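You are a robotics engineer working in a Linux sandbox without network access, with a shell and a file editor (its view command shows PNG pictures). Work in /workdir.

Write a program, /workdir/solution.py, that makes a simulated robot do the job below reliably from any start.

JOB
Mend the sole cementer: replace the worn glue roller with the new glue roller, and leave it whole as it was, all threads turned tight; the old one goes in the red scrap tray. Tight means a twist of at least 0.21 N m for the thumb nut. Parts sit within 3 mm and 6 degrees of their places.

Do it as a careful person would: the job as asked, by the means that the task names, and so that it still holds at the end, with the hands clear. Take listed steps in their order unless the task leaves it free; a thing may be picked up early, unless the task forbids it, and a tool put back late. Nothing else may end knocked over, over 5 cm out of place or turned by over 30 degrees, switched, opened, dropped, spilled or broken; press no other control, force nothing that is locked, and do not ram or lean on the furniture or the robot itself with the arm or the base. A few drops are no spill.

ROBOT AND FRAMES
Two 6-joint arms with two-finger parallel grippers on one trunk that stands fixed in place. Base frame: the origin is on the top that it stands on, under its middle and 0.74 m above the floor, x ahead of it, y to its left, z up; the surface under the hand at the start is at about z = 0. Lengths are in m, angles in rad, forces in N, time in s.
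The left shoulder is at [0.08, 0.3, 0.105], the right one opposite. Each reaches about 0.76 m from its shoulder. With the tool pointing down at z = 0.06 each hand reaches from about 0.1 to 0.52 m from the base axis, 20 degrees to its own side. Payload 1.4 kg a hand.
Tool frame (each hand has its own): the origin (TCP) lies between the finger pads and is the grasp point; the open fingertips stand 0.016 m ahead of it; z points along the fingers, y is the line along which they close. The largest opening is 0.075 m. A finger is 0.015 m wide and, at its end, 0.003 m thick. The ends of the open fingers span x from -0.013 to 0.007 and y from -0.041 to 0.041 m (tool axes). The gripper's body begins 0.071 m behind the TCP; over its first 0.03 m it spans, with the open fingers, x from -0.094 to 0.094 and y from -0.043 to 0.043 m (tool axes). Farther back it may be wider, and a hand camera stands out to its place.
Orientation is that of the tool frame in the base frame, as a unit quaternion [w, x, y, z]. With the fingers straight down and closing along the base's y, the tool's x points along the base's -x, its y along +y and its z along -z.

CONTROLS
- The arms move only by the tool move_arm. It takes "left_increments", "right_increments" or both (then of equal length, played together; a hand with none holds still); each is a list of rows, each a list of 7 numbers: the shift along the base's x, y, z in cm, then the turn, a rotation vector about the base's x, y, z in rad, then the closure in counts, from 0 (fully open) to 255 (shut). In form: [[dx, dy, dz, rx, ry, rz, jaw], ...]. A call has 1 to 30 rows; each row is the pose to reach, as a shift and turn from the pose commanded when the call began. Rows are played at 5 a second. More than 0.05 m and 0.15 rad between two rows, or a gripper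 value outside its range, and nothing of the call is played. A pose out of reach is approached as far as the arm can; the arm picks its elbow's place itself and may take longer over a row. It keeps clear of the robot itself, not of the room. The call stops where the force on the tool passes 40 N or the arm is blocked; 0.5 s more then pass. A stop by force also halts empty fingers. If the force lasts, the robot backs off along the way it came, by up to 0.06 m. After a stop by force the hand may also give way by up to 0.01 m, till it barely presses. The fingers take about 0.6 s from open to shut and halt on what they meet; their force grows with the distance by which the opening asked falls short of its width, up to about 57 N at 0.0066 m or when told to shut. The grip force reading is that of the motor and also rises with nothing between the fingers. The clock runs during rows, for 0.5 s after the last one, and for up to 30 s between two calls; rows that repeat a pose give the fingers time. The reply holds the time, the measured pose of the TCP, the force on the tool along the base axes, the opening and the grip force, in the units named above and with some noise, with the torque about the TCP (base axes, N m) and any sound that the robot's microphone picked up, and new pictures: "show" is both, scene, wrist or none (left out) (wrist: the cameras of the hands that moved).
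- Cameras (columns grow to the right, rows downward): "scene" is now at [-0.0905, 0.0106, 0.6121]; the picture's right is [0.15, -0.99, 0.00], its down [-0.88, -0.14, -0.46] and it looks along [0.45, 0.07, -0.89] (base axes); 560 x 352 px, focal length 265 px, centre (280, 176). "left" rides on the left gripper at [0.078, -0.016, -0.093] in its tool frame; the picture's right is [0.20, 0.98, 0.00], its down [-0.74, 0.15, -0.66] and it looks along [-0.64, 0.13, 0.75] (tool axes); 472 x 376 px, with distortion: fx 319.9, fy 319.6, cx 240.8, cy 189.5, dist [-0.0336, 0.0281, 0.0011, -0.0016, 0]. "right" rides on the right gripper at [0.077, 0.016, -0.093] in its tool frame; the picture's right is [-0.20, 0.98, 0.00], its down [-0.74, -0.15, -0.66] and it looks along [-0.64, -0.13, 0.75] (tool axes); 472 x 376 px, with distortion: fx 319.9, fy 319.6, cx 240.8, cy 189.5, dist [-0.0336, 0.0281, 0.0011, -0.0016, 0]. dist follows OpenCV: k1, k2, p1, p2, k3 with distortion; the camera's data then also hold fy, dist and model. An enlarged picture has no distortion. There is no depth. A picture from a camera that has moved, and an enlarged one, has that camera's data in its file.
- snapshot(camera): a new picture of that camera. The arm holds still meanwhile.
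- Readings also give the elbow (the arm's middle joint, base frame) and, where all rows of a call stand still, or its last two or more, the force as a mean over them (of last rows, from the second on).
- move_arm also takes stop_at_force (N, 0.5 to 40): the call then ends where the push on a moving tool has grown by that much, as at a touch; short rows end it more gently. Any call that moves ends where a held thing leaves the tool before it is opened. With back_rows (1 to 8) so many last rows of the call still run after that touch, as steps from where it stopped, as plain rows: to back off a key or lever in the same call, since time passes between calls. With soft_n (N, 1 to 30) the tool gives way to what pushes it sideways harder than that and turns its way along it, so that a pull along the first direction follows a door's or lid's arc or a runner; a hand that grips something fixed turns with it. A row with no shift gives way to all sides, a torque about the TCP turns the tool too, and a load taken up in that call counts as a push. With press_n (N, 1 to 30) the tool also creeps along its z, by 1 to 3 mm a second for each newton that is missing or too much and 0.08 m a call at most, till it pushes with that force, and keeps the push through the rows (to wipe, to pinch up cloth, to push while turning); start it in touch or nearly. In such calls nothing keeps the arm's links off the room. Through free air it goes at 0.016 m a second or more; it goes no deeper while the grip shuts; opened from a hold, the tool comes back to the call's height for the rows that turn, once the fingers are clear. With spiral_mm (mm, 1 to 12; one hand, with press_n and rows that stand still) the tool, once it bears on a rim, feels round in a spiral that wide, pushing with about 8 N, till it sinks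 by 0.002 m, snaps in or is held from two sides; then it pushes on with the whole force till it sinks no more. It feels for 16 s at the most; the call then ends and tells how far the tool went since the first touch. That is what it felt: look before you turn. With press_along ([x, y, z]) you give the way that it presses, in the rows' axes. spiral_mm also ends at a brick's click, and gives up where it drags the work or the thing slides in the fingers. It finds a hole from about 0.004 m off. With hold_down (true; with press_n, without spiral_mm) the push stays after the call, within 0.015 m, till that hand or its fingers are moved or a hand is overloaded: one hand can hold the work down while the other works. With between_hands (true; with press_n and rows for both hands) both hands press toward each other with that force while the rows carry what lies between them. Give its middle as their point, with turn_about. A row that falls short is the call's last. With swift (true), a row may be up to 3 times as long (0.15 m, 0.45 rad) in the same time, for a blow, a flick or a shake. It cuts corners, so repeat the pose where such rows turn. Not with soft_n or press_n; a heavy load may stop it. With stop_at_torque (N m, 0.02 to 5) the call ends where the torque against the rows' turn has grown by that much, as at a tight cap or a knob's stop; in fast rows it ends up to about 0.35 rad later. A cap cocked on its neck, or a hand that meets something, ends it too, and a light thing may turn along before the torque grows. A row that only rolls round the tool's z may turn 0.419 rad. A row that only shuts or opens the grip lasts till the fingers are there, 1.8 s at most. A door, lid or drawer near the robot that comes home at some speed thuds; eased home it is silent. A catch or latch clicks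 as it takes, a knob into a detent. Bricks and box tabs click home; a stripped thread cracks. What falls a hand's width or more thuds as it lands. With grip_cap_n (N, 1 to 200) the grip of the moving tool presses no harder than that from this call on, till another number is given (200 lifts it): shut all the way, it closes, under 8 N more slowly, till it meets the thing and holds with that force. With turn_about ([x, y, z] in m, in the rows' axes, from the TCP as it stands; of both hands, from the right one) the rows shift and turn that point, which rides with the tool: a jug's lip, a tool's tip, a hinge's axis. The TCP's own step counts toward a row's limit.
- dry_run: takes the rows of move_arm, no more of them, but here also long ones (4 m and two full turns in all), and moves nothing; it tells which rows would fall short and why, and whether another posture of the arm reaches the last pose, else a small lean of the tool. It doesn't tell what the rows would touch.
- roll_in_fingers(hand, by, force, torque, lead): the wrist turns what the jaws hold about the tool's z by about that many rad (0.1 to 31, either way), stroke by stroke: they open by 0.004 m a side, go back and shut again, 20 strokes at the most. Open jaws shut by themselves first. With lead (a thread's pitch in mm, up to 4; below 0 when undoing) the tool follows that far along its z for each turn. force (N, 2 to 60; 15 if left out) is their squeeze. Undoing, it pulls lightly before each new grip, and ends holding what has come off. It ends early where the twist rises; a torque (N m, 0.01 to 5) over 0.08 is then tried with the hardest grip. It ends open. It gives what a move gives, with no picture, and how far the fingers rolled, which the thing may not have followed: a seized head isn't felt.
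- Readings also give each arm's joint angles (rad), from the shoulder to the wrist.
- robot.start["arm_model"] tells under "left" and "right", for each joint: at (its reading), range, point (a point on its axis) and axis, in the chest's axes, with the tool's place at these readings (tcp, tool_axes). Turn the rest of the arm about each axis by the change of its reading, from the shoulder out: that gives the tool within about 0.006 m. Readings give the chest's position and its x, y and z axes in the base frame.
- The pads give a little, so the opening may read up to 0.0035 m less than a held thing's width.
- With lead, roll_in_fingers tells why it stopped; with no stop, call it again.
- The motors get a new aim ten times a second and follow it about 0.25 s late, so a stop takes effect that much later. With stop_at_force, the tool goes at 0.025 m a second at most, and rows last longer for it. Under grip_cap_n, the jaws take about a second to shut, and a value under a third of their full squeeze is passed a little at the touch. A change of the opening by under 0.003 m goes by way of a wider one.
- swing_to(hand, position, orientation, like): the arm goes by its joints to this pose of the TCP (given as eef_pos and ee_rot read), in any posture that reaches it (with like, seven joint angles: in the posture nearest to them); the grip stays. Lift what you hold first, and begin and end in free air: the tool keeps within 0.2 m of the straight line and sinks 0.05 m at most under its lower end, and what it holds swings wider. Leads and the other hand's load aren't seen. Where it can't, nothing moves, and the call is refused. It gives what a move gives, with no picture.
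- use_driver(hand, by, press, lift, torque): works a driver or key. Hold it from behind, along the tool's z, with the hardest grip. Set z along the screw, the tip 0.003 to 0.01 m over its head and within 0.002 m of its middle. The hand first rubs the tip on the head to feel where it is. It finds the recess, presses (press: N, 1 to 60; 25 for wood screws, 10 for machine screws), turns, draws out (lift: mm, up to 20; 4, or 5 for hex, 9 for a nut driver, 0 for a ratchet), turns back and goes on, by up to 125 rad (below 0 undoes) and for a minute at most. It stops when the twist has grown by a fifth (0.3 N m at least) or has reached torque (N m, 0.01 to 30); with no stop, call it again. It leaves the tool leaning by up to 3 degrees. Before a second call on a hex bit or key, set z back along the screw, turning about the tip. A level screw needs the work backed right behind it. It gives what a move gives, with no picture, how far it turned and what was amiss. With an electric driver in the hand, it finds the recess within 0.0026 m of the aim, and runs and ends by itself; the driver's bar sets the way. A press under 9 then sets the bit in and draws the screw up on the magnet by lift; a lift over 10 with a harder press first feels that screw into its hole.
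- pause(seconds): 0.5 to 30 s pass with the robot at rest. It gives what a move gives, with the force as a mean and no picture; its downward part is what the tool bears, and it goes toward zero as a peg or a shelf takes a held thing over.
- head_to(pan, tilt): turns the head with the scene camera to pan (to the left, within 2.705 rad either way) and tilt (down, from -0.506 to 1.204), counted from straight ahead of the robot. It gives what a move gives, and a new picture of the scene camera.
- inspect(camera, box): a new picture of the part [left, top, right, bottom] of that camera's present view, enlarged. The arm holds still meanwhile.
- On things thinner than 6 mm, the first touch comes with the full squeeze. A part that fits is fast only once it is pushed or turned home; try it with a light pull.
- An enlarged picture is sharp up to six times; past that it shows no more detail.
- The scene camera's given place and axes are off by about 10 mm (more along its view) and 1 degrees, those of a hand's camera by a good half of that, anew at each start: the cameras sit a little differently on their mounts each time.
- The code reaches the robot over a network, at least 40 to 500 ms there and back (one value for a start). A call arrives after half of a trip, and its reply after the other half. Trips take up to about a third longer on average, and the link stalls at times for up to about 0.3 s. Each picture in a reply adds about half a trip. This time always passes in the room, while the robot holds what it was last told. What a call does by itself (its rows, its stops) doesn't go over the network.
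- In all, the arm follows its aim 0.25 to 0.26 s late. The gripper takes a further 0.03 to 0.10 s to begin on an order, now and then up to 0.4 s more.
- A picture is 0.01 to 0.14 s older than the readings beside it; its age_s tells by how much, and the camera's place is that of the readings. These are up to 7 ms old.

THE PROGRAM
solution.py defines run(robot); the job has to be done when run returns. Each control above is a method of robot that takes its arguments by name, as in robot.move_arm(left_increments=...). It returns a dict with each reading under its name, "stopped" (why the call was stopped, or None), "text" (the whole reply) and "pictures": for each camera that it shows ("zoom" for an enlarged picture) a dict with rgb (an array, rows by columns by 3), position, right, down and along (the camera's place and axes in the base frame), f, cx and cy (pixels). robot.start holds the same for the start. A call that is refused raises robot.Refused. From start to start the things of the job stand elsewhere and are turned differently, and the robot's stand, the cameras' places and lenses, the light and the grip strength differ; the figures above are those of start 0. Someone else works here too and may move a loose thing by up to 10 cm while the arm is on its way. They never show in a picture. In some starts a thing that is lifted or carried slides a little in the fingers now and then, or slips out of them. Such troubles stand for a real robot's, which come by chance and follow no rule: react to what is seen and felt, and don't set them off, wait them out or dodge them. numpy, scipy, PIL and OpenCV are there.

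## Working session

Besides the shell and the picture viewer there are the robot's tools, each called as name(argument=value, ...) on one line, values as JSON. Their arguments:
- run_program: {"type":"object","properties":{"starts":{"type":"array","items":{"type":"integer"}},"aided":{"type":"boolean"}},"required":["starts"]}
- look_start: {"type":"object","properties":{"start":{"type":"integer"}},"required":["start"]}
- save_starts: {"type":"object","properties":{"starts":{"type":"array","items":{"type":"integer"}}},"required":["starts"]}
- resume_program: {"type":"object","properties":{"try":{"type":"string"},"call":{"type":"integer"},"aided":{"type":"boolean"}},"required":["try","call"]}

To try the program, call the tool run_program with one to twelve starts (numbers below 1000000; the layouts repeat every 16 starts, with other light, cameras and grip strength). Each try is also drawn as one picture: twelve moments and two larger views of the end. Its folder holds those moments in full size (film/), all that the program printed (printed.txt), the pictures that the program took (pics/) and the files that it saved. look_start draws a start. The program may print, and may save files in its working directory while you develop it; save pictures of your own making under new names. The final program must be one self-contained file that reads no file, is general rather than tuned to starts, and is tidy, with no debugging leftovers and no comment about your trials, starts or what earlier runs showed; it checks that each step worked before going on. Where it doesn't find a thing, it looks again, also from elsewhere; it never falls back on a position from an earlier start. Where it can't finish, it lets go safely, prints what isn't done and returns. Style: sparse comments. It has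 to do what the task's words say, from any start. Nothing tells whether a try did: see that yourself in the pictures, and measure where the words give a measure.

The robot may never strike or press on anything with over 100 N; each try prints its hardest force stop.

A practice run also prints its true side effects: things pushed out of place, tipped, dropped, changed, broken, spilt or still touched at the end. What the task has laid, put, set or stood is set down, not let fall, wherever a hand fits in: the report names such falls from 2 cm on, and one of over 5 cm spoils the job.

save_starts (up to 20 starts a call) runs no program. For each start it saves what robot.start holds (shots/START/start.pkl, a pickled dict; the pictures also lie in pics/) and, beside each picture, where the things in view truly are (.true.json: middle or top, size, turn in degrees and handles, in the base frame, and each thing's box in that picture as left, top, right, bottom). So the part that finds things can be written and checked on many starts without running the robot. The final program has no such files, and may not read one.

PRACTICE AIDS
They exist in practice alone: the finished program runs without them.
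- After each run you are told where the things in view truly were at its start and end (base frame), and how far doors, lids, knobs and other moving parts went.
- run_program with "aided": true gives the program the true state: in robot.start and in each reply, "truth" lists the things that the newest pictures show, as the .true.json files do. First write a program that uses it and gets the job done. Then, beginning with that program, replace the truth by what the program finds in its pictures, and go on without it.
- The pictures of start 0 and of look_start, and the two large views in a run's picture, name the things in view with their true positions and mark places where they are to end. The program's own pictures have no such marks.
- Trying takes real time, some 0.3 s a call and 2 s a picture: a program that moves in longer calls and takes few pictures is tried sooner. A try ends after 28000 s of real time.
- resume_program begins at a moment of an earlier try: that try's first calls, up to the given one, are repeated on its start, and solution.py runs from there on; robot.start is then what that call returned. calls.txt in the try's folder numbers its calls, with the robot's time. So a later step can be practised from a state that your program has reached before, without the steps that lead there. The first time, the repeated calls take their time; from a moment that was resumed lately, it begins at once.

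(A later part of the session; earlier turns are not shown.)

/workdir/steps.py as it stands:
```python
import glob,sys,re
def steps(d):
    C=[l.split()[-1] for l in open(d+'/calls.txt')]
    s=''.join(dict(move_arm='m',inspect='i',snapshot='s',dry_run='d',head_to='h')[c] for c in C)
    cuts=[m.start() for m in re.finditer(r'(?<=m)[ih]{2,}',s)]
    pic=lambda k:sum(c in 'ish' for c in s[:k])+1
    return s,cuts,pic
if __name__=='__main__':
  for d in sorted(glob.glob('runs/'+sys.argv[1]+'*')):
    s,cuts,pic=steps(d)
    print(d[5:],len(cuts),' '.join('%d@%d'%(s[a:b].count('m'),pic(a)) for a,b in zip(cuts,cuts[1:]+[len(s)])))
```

run_program(starts=[512,513,514,515,516,517,518,519,520,521,522,523], aided=false)

```text
start 512: the program ran to its end; ended at 1534 s after 1040 calls; force stops 0; side effects: none; picture: runs/027_start512/film.png
truly, at the start (base frame, m): new glue roller middle [0.269, -0.206, 0.03], turned -90.0 degrees; bridge plate middle [0.175, 0.07, 0.132], turned -90.0 degrees; gap block middle [0.175, -0.014, 0.094], turned -90.0 degrees; gap block middle [0.175, 0.154, 0.094], turned 90.0 degrees; thumb nut middle [0.151, 0.004, 0.134], turned -90.0 degrees; thumb nut middle [0.199, 0.136, 0.134], turned -90.0 degrees; worn glue roller middle [0.175, 0.074, 0.052], turned -90.0 degrees; red scrap tray top [0.262, 0.386, 0.004], turned -124.0 degrees; scrap tray middle [0.262, 0.386, 0.018], turned -124.0 degrees; leaflet middle [0.538, 0.087, 0.133], turned -90.0 degrees
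truly, at the end (base frame, m): new glue roller middle [0.176, 0.074, 0.052], turned -90.0 degrees; pressure roller middle [0.175, 0.07, 0.098], turned -90.0 degrees; bridge plate middle [0.175, 0.069, 0.132], turned -90.0 degrees; gap block middle [0.176, -0.015, 0.094], turned -90.0 degrees; gap block middle [0.175, 0.154, 0.094], turned 90.0 degrees; thumb nut middle [0.151, 0.004, 0.133], turned -98.0 degrees; thumb nut middle [0.199, 0.136, 0.133], turned -61.0 degrees; worn glue roller middle [0.254, 0.381, 0.026], turned 55.0 degrees; scrap tray middle [0.265, 0.387, 0.018], turned -124.0 degrees; leaflet middle [0.538, 0.087, 0.133], turned -90.0 degrees; heel block middle [-0.05, 0.29, 0.032], turned 179.0 degrees
The glue roller is replaced, both thumb nuts are tight and the worn roller lies in the scrap tray.

start 513: the program ran to its end; ended at 1411 s after 854 calls; force stops 0; side effects: none; picture: runs/027_start513/film.png
truly, at the start (base frame, m): new glue roller middle [0.269, -0.206, 0.03], turned -90.0 degrees; bridge plate middle [0.175, 0.07, 0.132], turned -90.0 degrees; gap block middle [0.175, -0.014, 0.094], turned -90.0 degrees; gap block middle [0.175, 0.154, 0.094], turned 90.0 degrees; thumb nut middle [0.151, 0.004, 0.134], turned -90.0 degrees; thumb nut middle [0.199, 0.136, 0.134], turned -90.0 degrees; worn glue roller middle [0.175, 0.074, 0.052], turned -90.0 degrees; leaflet middle [0.534, 0.156, 0.133], turned -88.0 degrees; scrap tray middle [0.226, 0.383, 0.018], turned -117.0 degrees
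truly, at the end (base frame, m): new glue roller middle [0.175, 0.074, 0.052], turned -90.0 degrees; pressure roller middle [0.175, 0.07, 0.098], turned -90.0 degrees; bridge plate middle [0.176, 0.069, 0.132], turned -90.0 degrees; gap block middle [0.174, -0.014, 0.094], turned -90.0 degrees; gap block middle [0.175, 0.155, 0.094], turned 90.0 degrees; thumb nut middle [0.151, 0.004, 0.133], turned -75.0 degrees; thumb nut middle [0.199, 0.136, 0.133], turned -79.0 degrees; worn glue roller middle [0.222, 0.381, 0.026], turned 63.0 degrees; scrap tray middle [0.226, 0.383, 0.018], turned -117.0 degrees; leaflet middle [0.534, 0.156, 0.133], turned -88.0 degrees; heel block middle [-0.05, 0.29, 0.032], turned 179.0 degrees
The glue roller is replaced, both thumb nuts are tight and the worn roller lies in the scrap tray.

start 514: the program ran to its end; ended at 1609 s after 925 calls; force stops 0; side effects: none; picture: runs/027_start514/film.png
truly, at the start (base frame, m): new glue roller middle [0.269, -0.206, 0.03], turned -90.0 degrees; bridge plate middle [0.175, 0.07, 0.132], turned -90.0 degrees; gap block middle [0.175, -0.014, 0.094], turned -90.0 degrees; gap block middle [0.175, 0.154, 0.094], turned 90.0 degrees; thumb nut middle [0.151, 0.004, 0.134], turned -90.0 degrees; thumb nut middle [0.199, 0.136, 0.134], turned -90.0 degrees; worn glue roller middle [0.175, 0.074, 0.052], turned -90.0 degrees; leaflet middle [0.521, 0.185, 0.133], turned -95.0 degrees; scrap tray middle [0.272, 0.414, 0.018], turned -79.0 degrees
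truly, at the end (base frame, m): new glue roller middle [0.176, 0.073, 0.052], turned -90.0 degrees; pressure roller middle [0.175, 0.071, 0.1], turned -90.0 degrees; bridge plate middle [0.175, 0.069, 0.132], turned -90.0 degrees; gap block middle [0.174, -0.014, 0.094], turned -90.0 degrees; gap block middle [0.175, 0.154, 0.094], turned 90.0 degrees; thumb nut middle [0.151, 0.004, 0.133], turned -93.0 degrees; thumb nut middle [0.199, 0.136, 0.133], turned -107.0 degrees; worn glue roller middle [0.27, 0.392, 0.026], turned 101.0 degrees; red scrap tray top [0.272, 0.414, 0.004], turned -79.0 degrees; scrap tray middle [0.272, 0.414, 0.018], turned -79.0 degrees; leaflet middle [0.521, 0.185, 0.133], turned -95.0 degrees; heel block middle [-0.05, 0.29, 0.032], turned 179.0 degrees
The glue roller is replaced, both thumb nuts are tight and the worn roller lies in the scrap tray.

start 515: the program ran to its end; ended at 1633 s after 841 calls; force stops 0; side effects: none; picture: runs/027_start515/film.png
truly, at the start (base frame, m): new glue roller middle [0.269, -0.206, 0.03], turned -90.0 degrees; bridge plate middle [0.175, 0.07, 0.132], turned -90.0 degrees; gap block middle [0.175, -0.014, 0.094], turned -90.0 degrees; gap block middle [0.175, 0.154, 0.094], turned 90.0 degrees; thumb nut middle [0.151, 0.004, 0.134], turned -90.0 degrees; thumb nut middle [0.199, 0.136, 0.134], turned -90.0 degrees; worn glue roller middle [0.175, 0.074, 0.052], turned -90.0 degrees; red scrap tray top [0.286, 0.376, 0.004], turned -89.0 degrees; scrap tray middle [0.286, 0.376, 0.018], turned -89.0 degrees; leaflet middle [0.52, 0.029, 0.133], turned -97.0 degrees
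truly, at the end (base frame, m): new glue roller middle [0.175, 0.074, 0.052], turned -90.0 degrees; pressure roller middle [0.176, 0.07, 0.098], turned -90.0 degrees; bridge plate middle [0.176, 0.071, 0.132], turned -90.0 degrees; gap block middle [0.175, -0.014, 0.094], turned -90.0 degrees; gap block middle [0.176, 0.155, 0.094], turned 90.0 degrees; thumb nut middle [0.151, 0.004, 0.133], turned -80.0 degrees; thumb nut middle [0.199, 0.136, 0.133], turned -80.0 degrees; worn glue roller middle [0.282, 0.369, 0.026], turned 91.0 degrees; red scrap tray top [0.286, 0.376, 0.004], turned -89.0 degrees; scrap tray middle [0.286, 0.376, 0.018], turned -89.0 degrees; heel block middle [-0.05, 0.29, 0.032], turned 179.0 degrees; leaflet middle [0.52, 0.029, 0.133], turned -97.0 degrees
The glue roller is replaced, both thumb nuts are tight and the worn roller lies in the scrap tray.

start 516: the program ran to its end; ended at 1626 s after 918 calls; force stops 0; side effects: none; picture: runs/027_start516/film.png
truly, at the start (base frame, m): new glue roller middle [0.269, -0.206, 0.03], turned -90.0 degrees; bridge plate middle [0.175, 0.07, 0.132], turned -90.0 degrees; gap block middle [0.175, -0.014, 0.094], turned -90.0 degrees; gap block middle [0.175, 0.154, 0.094], turned 90.0 degrees; thumb nut middle [0.151, 0.004, 0.134], turned -90.0 degrees; thumb nut middle [0.199, 0.136, 0.134], turned -90.0 degrees; worn glue roller middle [0.175, 0.074, 0.052], turned -90.0 degrees; red scrap tray top [0.379, 0.39, 0.004], turned -106.0 degrees; scrap tray middle [0.379, 0.39, 0.018], turned -106.0 degrees; leaflet middle [0.511, -0.029, 0.133], turned -81.0 degrees
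truly, at the end (base frame, m): new glue roller middle [0.176, 0.073, 0.052], turned -90.0 degrees; pressure roller middle [0.175, 0.07, 0.098], turned -90.0 degrees; bridge plate middle [0.175, 0.071, 0.132], turned -90.0 degrees; gap block middle [0.176, -0.014, 0.094], turned -90.0 degrees; gap block middle [0.176, 0.155, 0.094], turned 90.0 degrees; thumb nut middle [0.151, 0.004, 0.133], turned -73.0 degrees; thumb nut middle [0.199, 0.136, 0.133], turned -83.0 degrees; worn glue roller middle [0.374, 0.387, 0.026], turned 74.0 degrees; red scrap tray top [0.379, 0.39, 0.004], turned -106.0 degrees; scrap tray middle [0.379, 0.39, 0.018], turned -106.0 degrees; leaflet middle [0.511, -0.029, 0.133], turned -81.0 degrees; heel block middle [-0.05, 0.29, 0.032], turned 179.0 degrees
The glue roller is replaced, both thumb nuts are tight and the worn roller lies in the scrap tray.

start 517: the program ran to its end; ended at 1571 s after 933 calls; force stops 0; side effects: none; picture: runs/027_start517/film.png
truly, at the start (base frame, m): new glue roller middle [0.269, -0.206, 0.03], turned -90.0 degrees; bridge plate middle [0.175, 0.07, 0.132], turned -90.0 degrees; gap block middle [0.175, -0.014, 0.094], turned -90.0 degrees; gap block middle [0.175, 0.154, 0.094], turned 90.0 degrees; thumb nut middle [0.151, 0.004, 0.134], turned -90.0 degrees; thumb nut middle [0.199, 0.136, 0.134], turned -90.0 degrees; worn glue roller middle [0.175, 0.074, 0.052], turned -90.0 degrees; leaflet middle [0.504, 0.167, 0.133], turned -86.0 degrees; scrap tray middle [0.245, 0.396, 0.018], turned -96.0 degrees
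truly, at the end (base frame, m): new glue roller middle [0.175, 0.074, 0.052], turned -90.0 degrees; pressure roller middle [0.176, 0.07, 0.098], turned -90.0 degrees; bridge plate middle [0.175, 0.07, 0.132], turned -90.0 degrees; gap block middle [0.176, -0.014, 0.094], turned -90.0 degrees; gap block middle [0.175, 0.155, 0.094], turned 90.0 degrees; thumb nut middle [0.151, 0.004, 0.133], turned -111.0 degrees; thumb nut middle [0.199, 0.136, 0.133], turned -64.0 degrees; worn glue roller middle [0.239, 0.381, 0.026], turned 84.0 degrees; red scrap tray top [0.246, 0.398, 0.004], turned -96.0 degrees; scrap tray middle [0.246, 0.398, 0.018], turned -96.0 degrees; leaflet middle [0.504, 0.167, 0.133], turned -86.0 degrees; heel block middle [-0.05, 0.29, 0.032], turned 179.0 degrees
The glue roller is replaced, both thumb nuts are tight and the worn roller lies in the scrap tray.

start 518: the program ran to its end; ended at 1677 s after 864 calls; force stops 0; side effects: none; picture: runs/027_start518/film.png
truly, at the start (base frame, m): new glue roller middle [0.269, -0.206, 0.03], turned -90.0 degrees; bridge plate middle [0.175, 0.07, 0.132], turned -90.0 degrees; gap block middle [0.175, -0.014, 0.094], turned -90.0 degrees; gap block middle [0.175, 0.154, 0.094], turned 90.0 degrees; thumb nut middle [0.151, 0.004, 0.134], turned -90.0 degrees; thumb nut middle [0.199, 0.136, 0.134], turned -90.0 degrees; worn glue roller middle [0.175, 0.074, 0.052], turned -90.0 degrees; red scrap tray top [0.281, 0.352, 0.004], turned -88.0 degrees; scrap tray middle [0.281, 0.352, 0.018], turned -88.0 degrees; leaflet middle [0.499, 0.072, 0.133], turned -86.0 degrees; heel block middle [-0.05, 0.29, 0.032], turned 179.0 degrees
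truly, at the end (base frame, m): new glue roller middle [0.175, 0.074, 0.052], turned -90.0 degrees; pressure roller middle [0.175, 0.07, 0.098], turned -90.0 degrees; bridge plate middle [0.175, 0.07, 0.132], turned -90.0 degrees; gap block middle [0.175, -0.014, 0.094], turned -90.0 degrees; gap block middle [0.176, 0.154, 0.094], turned 90.0 degrees; thumb nut middle [0.151, 0.004, 0.133], turned -91.0 degrees; thumb nut middle [0.199, 0.136, 0.133], turned -77.0 degrees; worn glue roller middle [0.28, 0.344, 0.026], turned 92.0 degrees; red scrap tray top [0.281, 0.352, 0.004], turned -88.0 degrees; scrap tray middle [0.281, 0.352, 0.018], turned -88.0 degrees; leaflet middle [0.499, 0.072, 0.133], turned -86.0 degrees; heel block middle [-0.05, 0.29, 0.032], turned 179.0 degrees
The glue roller is replaced, both thumb nuts are tight and the worn roller lies in the scrap tray.

start 519: the program ran to its end; ended at 1457 s after 846 calls; force stops 0; side effects: none; picture: runs/027_start519/film.png
truly, at the start (base frame, m): new glue roller middle [0.269, -0.206, 0.03], turned -90.0 degrees; bridge plate middle [0.175, 0.07, 0.132], turned -90.0 degrees; gap block middle [0.175, -0.014, 0.094], turned -90.0 degrees; gap block middle [0.175, 0.154, 0.094], turned 90.0 degrees; thumb nut middle [0.151, 0.004, 0.134], turned -90.0 degrees; thumb nut middle [0.199, 0.136, 0.134], turned -90.0 degrees; worn glue roller middle [0.175, 0.074, 0.052], turned -90.0 degrees; scrap tray middle [0.262, 0.409, 0.018], turned -92.0 degrees; leaflet middle [0.519, 0.105, 0.133], turned -93.0 degrees
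truly, at the end (base frame, m): new glue roller middle [0.175, 0.073, 0.052], turned -90.0 degrees; pressure roller middle [0.175, 0.07, 0.098], turned -90.0 degrees; bridge plate middle [0.176, 0.069, 0.132], turned -90.0 degrees; gap block middle [0.175, -0.015, 0.094], turned -90.0 degrees; gap block middle [0.175, 0.154, 0.094], turned 90.0 degrees; thumb nut middle [0.151, 0.004, 0.133], turned -86.0 degrees; thumb nut middle [0.199, 0.136, 0.133], turned -85.0 degrees; worn glue roller middle [0.264, 0.402, 0.026], turned 88.0 degrees; red scrap tray top [0.262, 0.409, 0.004], turned -92.0 degrees; scrap tray middle [0.262, 0.409, 0.018], turned -92.0 degrees; leaflet middle [0.519, 0.105, 0.133], turned -93.0 degrees; heel block middle [-0.05, 0.29, 0.032], turned 179.0 degrees
The glue roller is replaced, both thumb nuts are tight and the worn roller lies in the scrap tray.

start 520: the program ran to its end; ended at 1672 s after 932 calls; force stops 0; side effects: none; picture: runs/027_start520/film.png
truly, at the start (base frame, m): new glue roller middle [0.269, -0.206, 0.03], turned -90.0 degrees; bridge plate middle [0.175, 0.07, 0.132], turned -90.0 degrees; gap block middle [0.175, -0.014, 0.094], turned -90.0 degrees; gap block middle [0.175, 0.154, 0.094], turned 90.0 degrees; thumb nut middle [0.151, 0.004, 0.134], turned -90.0 degrees; thumb nut middle [0.199, 0.136, 0.134], turned -90.0 degrees; worn glue roller middle [0.175, 0.074, 0.052], turned -90.0 degrees; red scrap tray top [0.338, 0.359, 0.004], turned -102.0 degrees; scrap tray middle [0.338, 0.359, 0.018], turned -102.0 degrees; leaflet middle [0.539, 0.144, 0.133], turned -90.0 degrees
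truly, at the end (base frame, m): new glue roller middle [0.175, 0.074, 0.052], turned -90.0 degrees; pressure roller middle [0.175, 0.07, 0.098], turned -90.0 degrees; bridge plate middle [0.176, 0.07, 0.132], turned -90.0 degrees; gap block middle [0.175, -0.014, 0.094], turned -90.0 degrees; gap block middle [0.175, 0.155, 0.094], turned 90.0 degrees; thumb nut middle [0.151, 0.004, 0.133], turned -69.0 degrees; thumb nut middle [0.199, 0.136, 0.133], turned -82.0 degrees; worn glue roller middle [0.333, 0.356, 0.026], turned 78.0 degrees; red scrap tray top [0.338, 0.359, 0.004], turned -102.0 degrees; scrap tray middle [0.338, 0.359, 0.018], turned -102.0 degrees; leaflet middle [0.539, 0.144, 0.133], turned -90.0 degrees; heel block middle [-0.05, 0.29, 0.032], turned 179.0 degrees
The glue roller is replaced, both thumb nuts are tight and the worn roller lies in the scrap tray.

start 521: the program ran to its end; ended at 1399 s after 878 calls; force stops 0; side effects: none; picture: runs/027_start521/film.png
truly, at the start (base frame, m): new glue roller middle [0.269, -0.206, 0.03], turned -90.0 degrees; bridge plate middle [0.175, 0.07, 0.132], turned -90.0 degrees; gap block middle [0.175, -0.014, 0.094], turned -90.0 degrees; gap block middle [0.175, 0.154, 0.094], turned 90.0 degrees; thumb nut middle [0.151, 0.004, 0.134], turned -90.0 degrees; thumb nut middle [0.199, 0.136, 0.134], turned -90.0 degrees; worn glue roller middle [0.175, 0.074, 0.052], turned -90.0 degrees; red scrap tray top [0.232, 0.4, 0.004], turned -68.0 degrees; scrap tray middle [0.232, 0.4, 0.018], turned -68.0 degrees; leaflet middle [0.495, 0.121, 0.133], turned -83.0 degrees; heel block middle [-0.05, 0.29, 0.032], turned 179.0 degrees
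truly, at the end (base frame, m): new glue roller middle [0.175, 0.074, 0.052], turned -90.0 degrees; pressure roller middle [0.176, 0.07, 0.098], turned 90.0 degrees; bridge plate middle [0.175, 0.071, 0.132], turned -90.0 degrees; gap block middle [0.175, -0.014, 0.094], turned -90.0 degrees; gap block middle [0.175, 0.155, 0.094], turned 90.0 degrees; thumb nut middle [0.151, 0.004, 0.133], turned -105.0 degrees; thumb nut middle [0.199, 0.136, 0.133], turned -79.0 degrees; worn glue roller middle [0.235, 0.395, 0.026], turned 112.0 degrees; red scrap tray top [0.232, 0.4, 0.004], turned -68.0 degrees; scrap tray middle [0.232, 0.4, 0.018], turned -68.0 degrees; leaflet middle [0.495, 0.121, 0.133], turned -83.0 degrees; heel block middle [-0.05, 0.29, 0.032], turned 179.0 degrees
The glue roller is replaced, both thumb nuts are tight and the worn roller lies in the scrap tray.

start 522: the program ran to its end; ended at 1464 s after 856 calls; force stops 0; side effects: none; picture: runs/027_start522/film.png
truly, at the start (base frame, m): new glue roller middle [0.269, -0.206, 0.03], turned -90.0 degrees; bridge plate middle [0.175, 0.07, 0.132], turned -90.0 degrees; gap block middle [0.175, -0.014, 0.094], turned -90.0 degrees; gap block middle [0.175, 0.154, 0.094], turned 90.0 degrees; thumb nut middle [0.151, 0.004, 0.134], turned -90.0 degrees; thumb nut middle [0.199, 0.136, 0.134], turned -90.0 degrees; worn glue roller middle [0.175, 0.074, 0.052], turned -90.0 degrees; red scrap tray top [0.309, 0.386, 0.004], turned -113.0 degrees; scrap tray middle [0.309, 0.386, 0.018], turned -113.0 degrees; leaflet middle [0.531, 0.008, 0.133], turned -90.0 degrees
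truly, at the end (base frame, m): new glue roller middle [0.175, 0.075, 0.052], turned -90.0 degrees; pressure roller middle [0.175, 0.07, 0.098], turned -90.0 degrees; bridge plate middle [0.175, 0.07, 0.132], turned -90.0 degrees; gap block middle [0.175, -0.014, 0.094], turned -90.0 degrees; gap block middle [0.176, 0.155, 0.094], turned 90.0 degrees; thumb nut middle [0.151, 0.004, 0.133], turned -146.0 degrees; thumb nut middle [0.199, 0.136, 0.133], turned -158.0 degrees; worn glue roller middle [0.304, 0.383, 0.026], turned 68.0 degrees; scrap tray middle [0.31, 0.387, 0.018], turned -113.0 degrees; heel block middle [-0.05, 0.29, 0.032], turned 179.0 degrees; leaflet middle [0.531, 0.008, 0.133], turned -90.0 degrees
The glue roller is replaced, both thumb nuts are tight and the worn roller lies in the scrap tray.

start 523: the program ran to its end; ended at 1410 s after 867 calls; force stops 0; side effects: none; picture: runs/027_start523/film.png
truly, at the start (base frame, m): new glue roller middle [0.269, -0.206, 0.03], turned -90.0 degrees; bridge plate middle [0.175, 0.07, 0.132], turned -90.0 degrees; gap block middle [0.175, -0.014, 0.094], turned -90.0 degrees; gap block middle [0.175, 0.154, 0.094], turned 90.0 degrees; thumb nut middle [0.151, 0.004, 0.134], turned -90.0 degrees; thumb nut middle [0.199, 0.136, 0.134], turned -90.0 degrees; worn glue roller middle [0.175, 0.074, 0.052], turned -90.0 degrees; red scrap tray top [0.248, 0.392, 0.004], turned -81.0 degrees; scrap tray middle [0.248, 0.392, 0.018], turned -81.0 degrees; leaflet middle [0.503, 0.14, 0.133], turned -83.0 degrees; heel block middle [-0.05, 0.29, 0.032], turned 179.0 degrees
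truly, at the end (base frame, m): new glue roller middle [0.175, 0.073, 0.052], turned -90.0 degrees; pressure roller middle [0.175, 0.07, 0.098], turned -90.0 degrees; bridge plate middle [0.175, 0.071, 0.132], turned -90.0 degrees; gap block middle [0.175, -0.014, 0.094], turned -90.0 degrees; gap block middle [0.176, 0.154, 0.094], turned 90.0 degrees; thumb nut middle [0.151, 0.004, 0.133], turned -87.0 degrees; thumb nut middle [0.199, 0.136, 0.133], turned -87.0 degrees; worn glue roller middle [0.25, 0.383, 0.026], turned 99.0 degrees; red scrap tray top [0.248, 0.392, 0.004], turned -81.0 degrees; scrap tray middle [0.248, 0.392, 0.018], turned -81.0 degrees; leaflet middle [0.503, 0.14, 0.133], turned -83.0 degrees; heel block middle [-0.05, 0.29, 0.032], turned 179.0 degrees
The glue roller is replaced, both thumb nuts are tight and the worn roller lies in the scrap tray.
```

```bash
cd /workdir && cmp solution.py tmp/solution_v10.py && echo same && python3 steps.py 027; ls; ls runs 2>/dev/null | tail -20
```

```text
same
027_start512 15 105@15 100@35 15@51 20@63 19@76 19@90 19@107 37@126 22@151 41@171 22@196 19@214 129@229 123@248 0@270
027_start513 15 73@15 73@31 14@46 19@58 19@71 18@85 20@102 32@121 21@146 24@166 24@185 25@203 84@218 76@236 0@252
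027_start514 16 73@15 85@31 14@46 19@58 22@71 18@85 19@102 29@122 2@147 28@158 25@183 25@202 20@221 92@236 93@254 0@275
027_start515 15 75@15 73@34 13@49 16@61 21@74 17@88 19@105 34@124 21@149 22@169 23@188 16@206 80@221 76@239 0@255
027_start516 17 74@16 72@35 13@50 16@62 19@73 16@87 21@104 38@123 22@148 27@170 2@189 14@198 24@215 18@234 91@249 78@267 0@283
027_start517 15 81@15 101@31 17@47 16@59 18@72 15@86 19@103 28@122 25@147 18@169 22@188 24@206 126@221 86@240 0@257
027_start518 15 76@15 72@34 15@49 17@61 20@74 15@88 18@105 34@124 21@149 20@169 22@188 18@206 79@221 98@238 0@259
027_start519 15 73@15 72@31 14@46 17@58 18@71 18@85 19@102 31@121 25@146 19@166 22@185 19@203 85@218 81@236 0@253
027_start520 15 101@15 75@38 13@53 15@65 17@78 18@92 18@109 30@128 38@153 28@177 21@196 24@214 83@229 106@247 0@265
027_start521 16 83@15 72@31 13@46 15@58 16@71 17@85 21@102 31@121 21@146 21@166 2@185 23@194 19@215 80@232 90@251 0@270
027_start522 15 73@15 72@31 14@46 17@58 18@69 19@83 19@100 29@119 29@144 21@166 23@185 21@203 84@218 85@236 0@253
027_start523 15 77@15 75@31 15@46 18@58 20@71 15@85 20@102 29@121 20@146 21@166 21@185 18@203 84@218 97@236 0@257
__pycache__
base0.py
build.sh
crop.py
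dev.py
devfoot.py
drop.py
errs.py
exp.py
fake.py
kin.py
lg.sh
lint.py
mont.py
pics
pm.py
rd.py
res.py
resume.py
runs
shots
show.py
solution.py
src
start0
steps.py
story.py
strip.py
sub.py
t1.py
t10.py
t11.py
t12.py
t13.py
t14.py
t15.py
t16.py
t17.py
t18.py
t19.py
t2.py
t20.py
t21.py
t22.py
t23.py
t24.py
t25.py
t26.py
t27.py
t28.py
t29.py
t3.py
t30.py
t31.py
t32.py
t33.py
t34.py
t35.py
t36.py
t4.py
t40.py
t41.py
t42.py
t5.py
t6.py
t7.py
t8.py
t9.py
tmp
zoom.py
025_start52828
025_start61453
025_start654323
025_start70366
025_start88815
025_start90417
025_start987654
026_start234
027_start512
027_start513
027_start514
027_start515
027_start516
027_start517
027_start518
027_start519
027_start520
027_start521
027_start522
027_start523
```

```bash
cd /workdir && cat pm.py; cat runs/027_start521/printed.txt; ls runs/027_start521; python3 pm.py 6 260 027_start521:144-200
```

```text
import sys,glob,cv2,numpy as np
# pm.py ncols width RUN:a-b[,c] ...
cols,W=int(sys.argv[1]),int(sys.argv[2]); tiles=[]
for spec in sys.argv[3:]:
    run,r=spec.split(':')
    for part in r.split(','):
        a,_,b=part.partition('-')
        for k in range(int(a),int(b or a)+1):
            f=sorted(glob.glob(f'runs/{run}/pics/*.png'),key=lambda p:int(p.split('/')[-1].split('_')[0]))[k+2]; im=cv2.imread(f); H=int(W*.72); s=min(W/im.shape[1],H/im.shape[0])
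            im=cv2.resize(im,None,fx=s,fy=s,interpolation=cv2.INTER_AREA); t=np.zeros((H,W,3),np.uint8); t[:im.shape[0],:im.shape[1]]=im[:H,:W]
            cv2.putText(t,run[-3:]+':'+str(k),(2,13),0,.45,(0,255,255),1); tiles.append(t)
while len(tiles)%cols: tiles.append(tiles[0]*0)
cv2.imwrite('tmp/a.png',np.vstack([np.hstack(tiles[i:i+cols]) for i in range(0,len(tiles),cols)]))
The glue roller is replaced, both thumb nuts are tight and the worn roller lies in the scrap tray.
calls.txt
film
film.png
pics
printed.txt
solution.py
```

View /workdir/tmp/a.png

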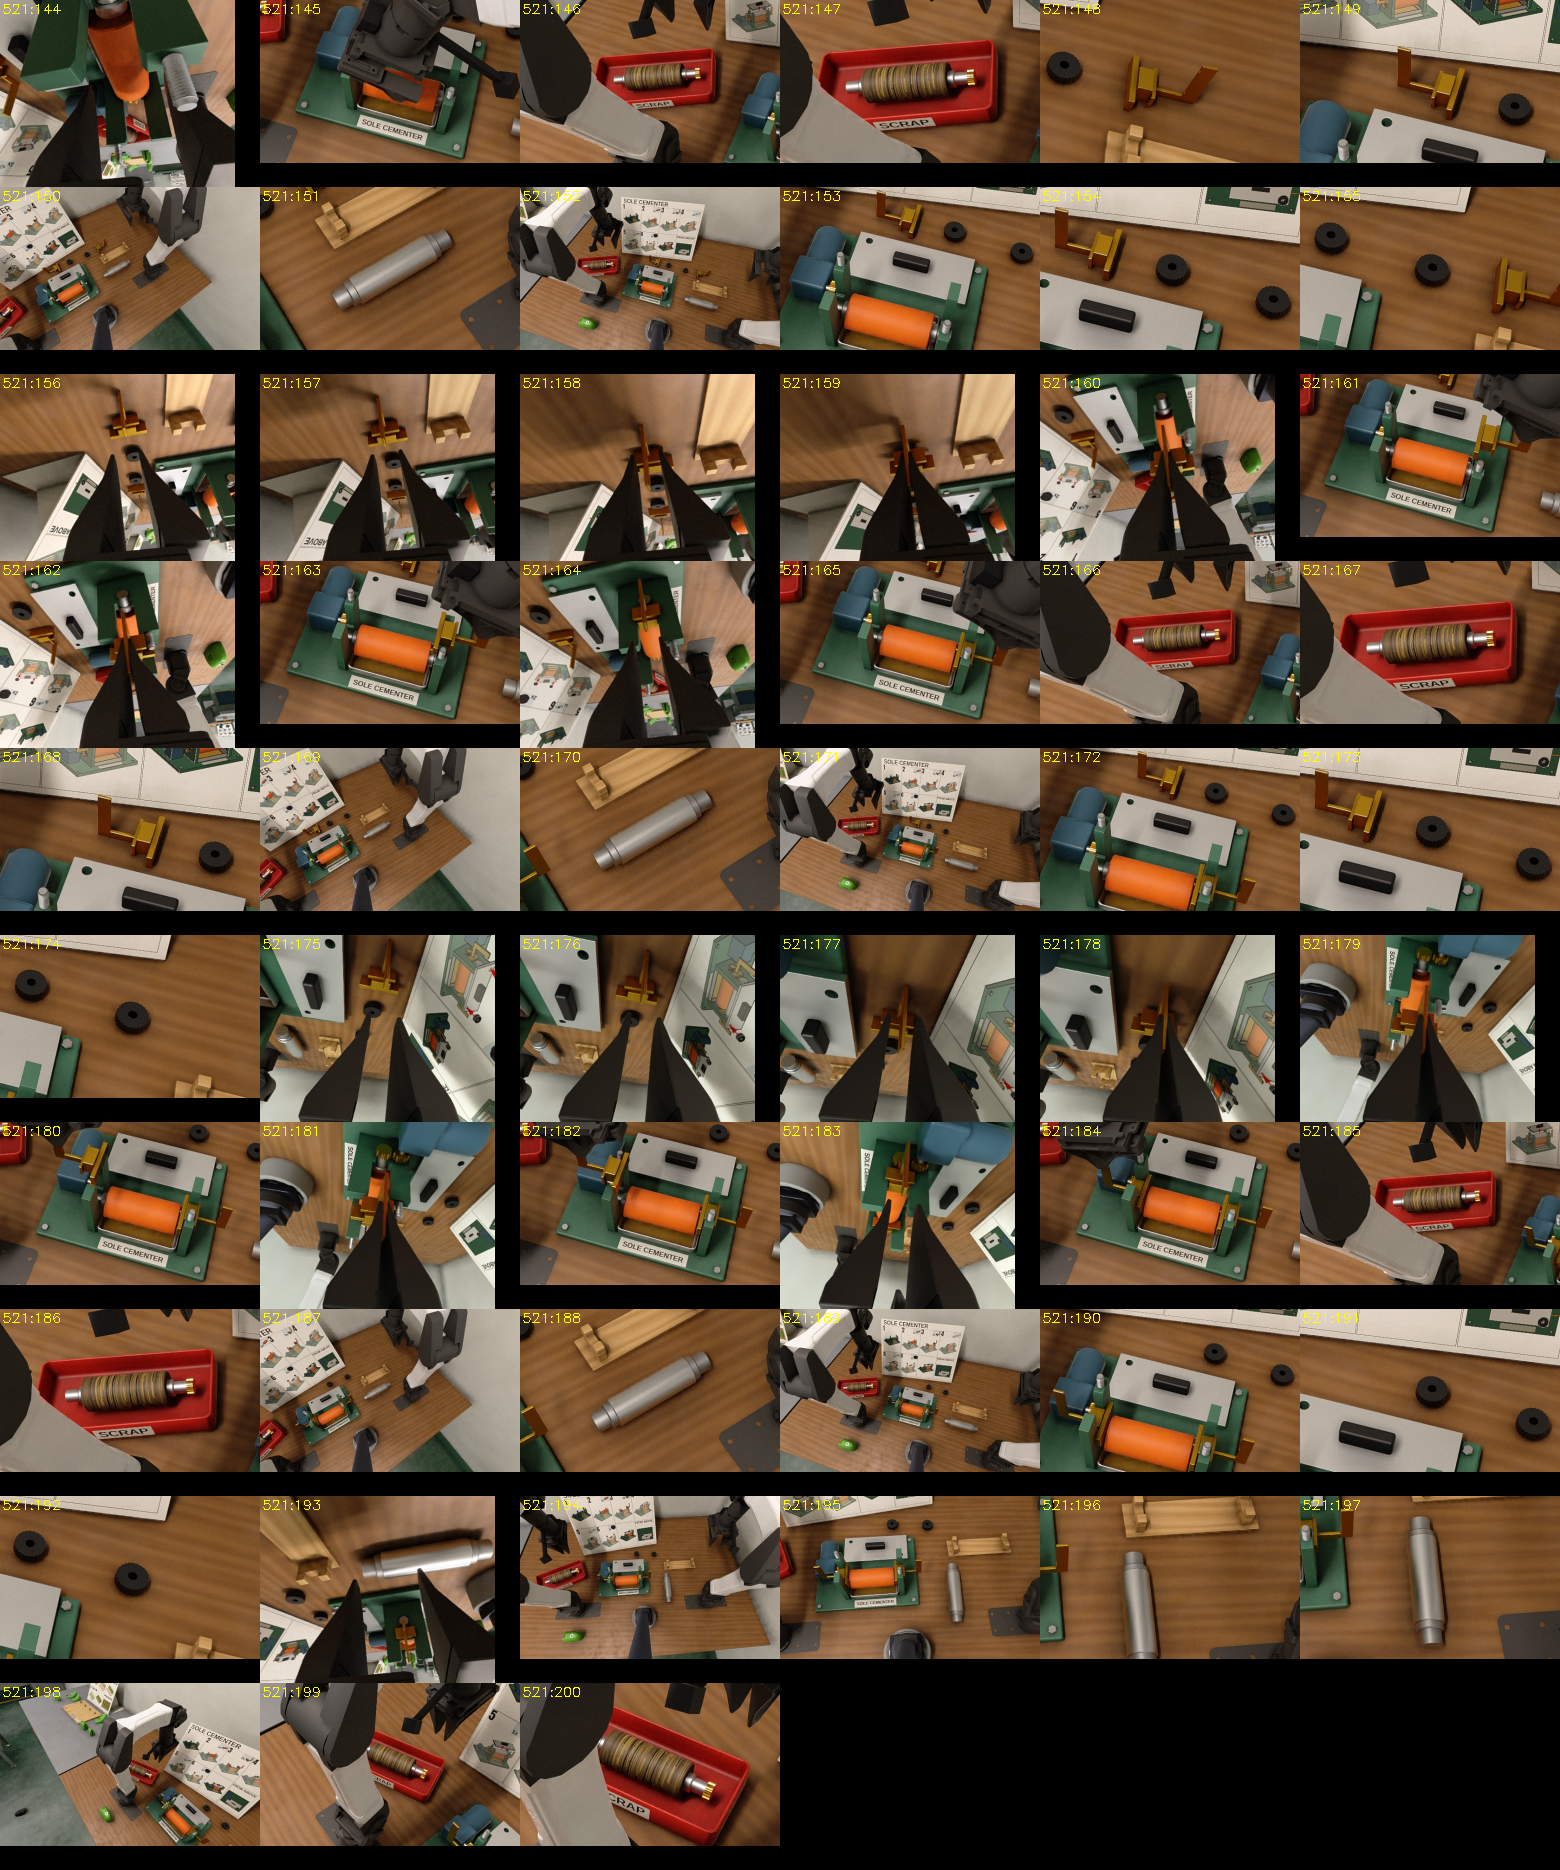

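```bash
cd /workdir; cat runs/027_start514/printed.txt
```

```text
The glue roller is replaced, both thumb nuts are tight and the worn roller lies in the scrap tray.
```

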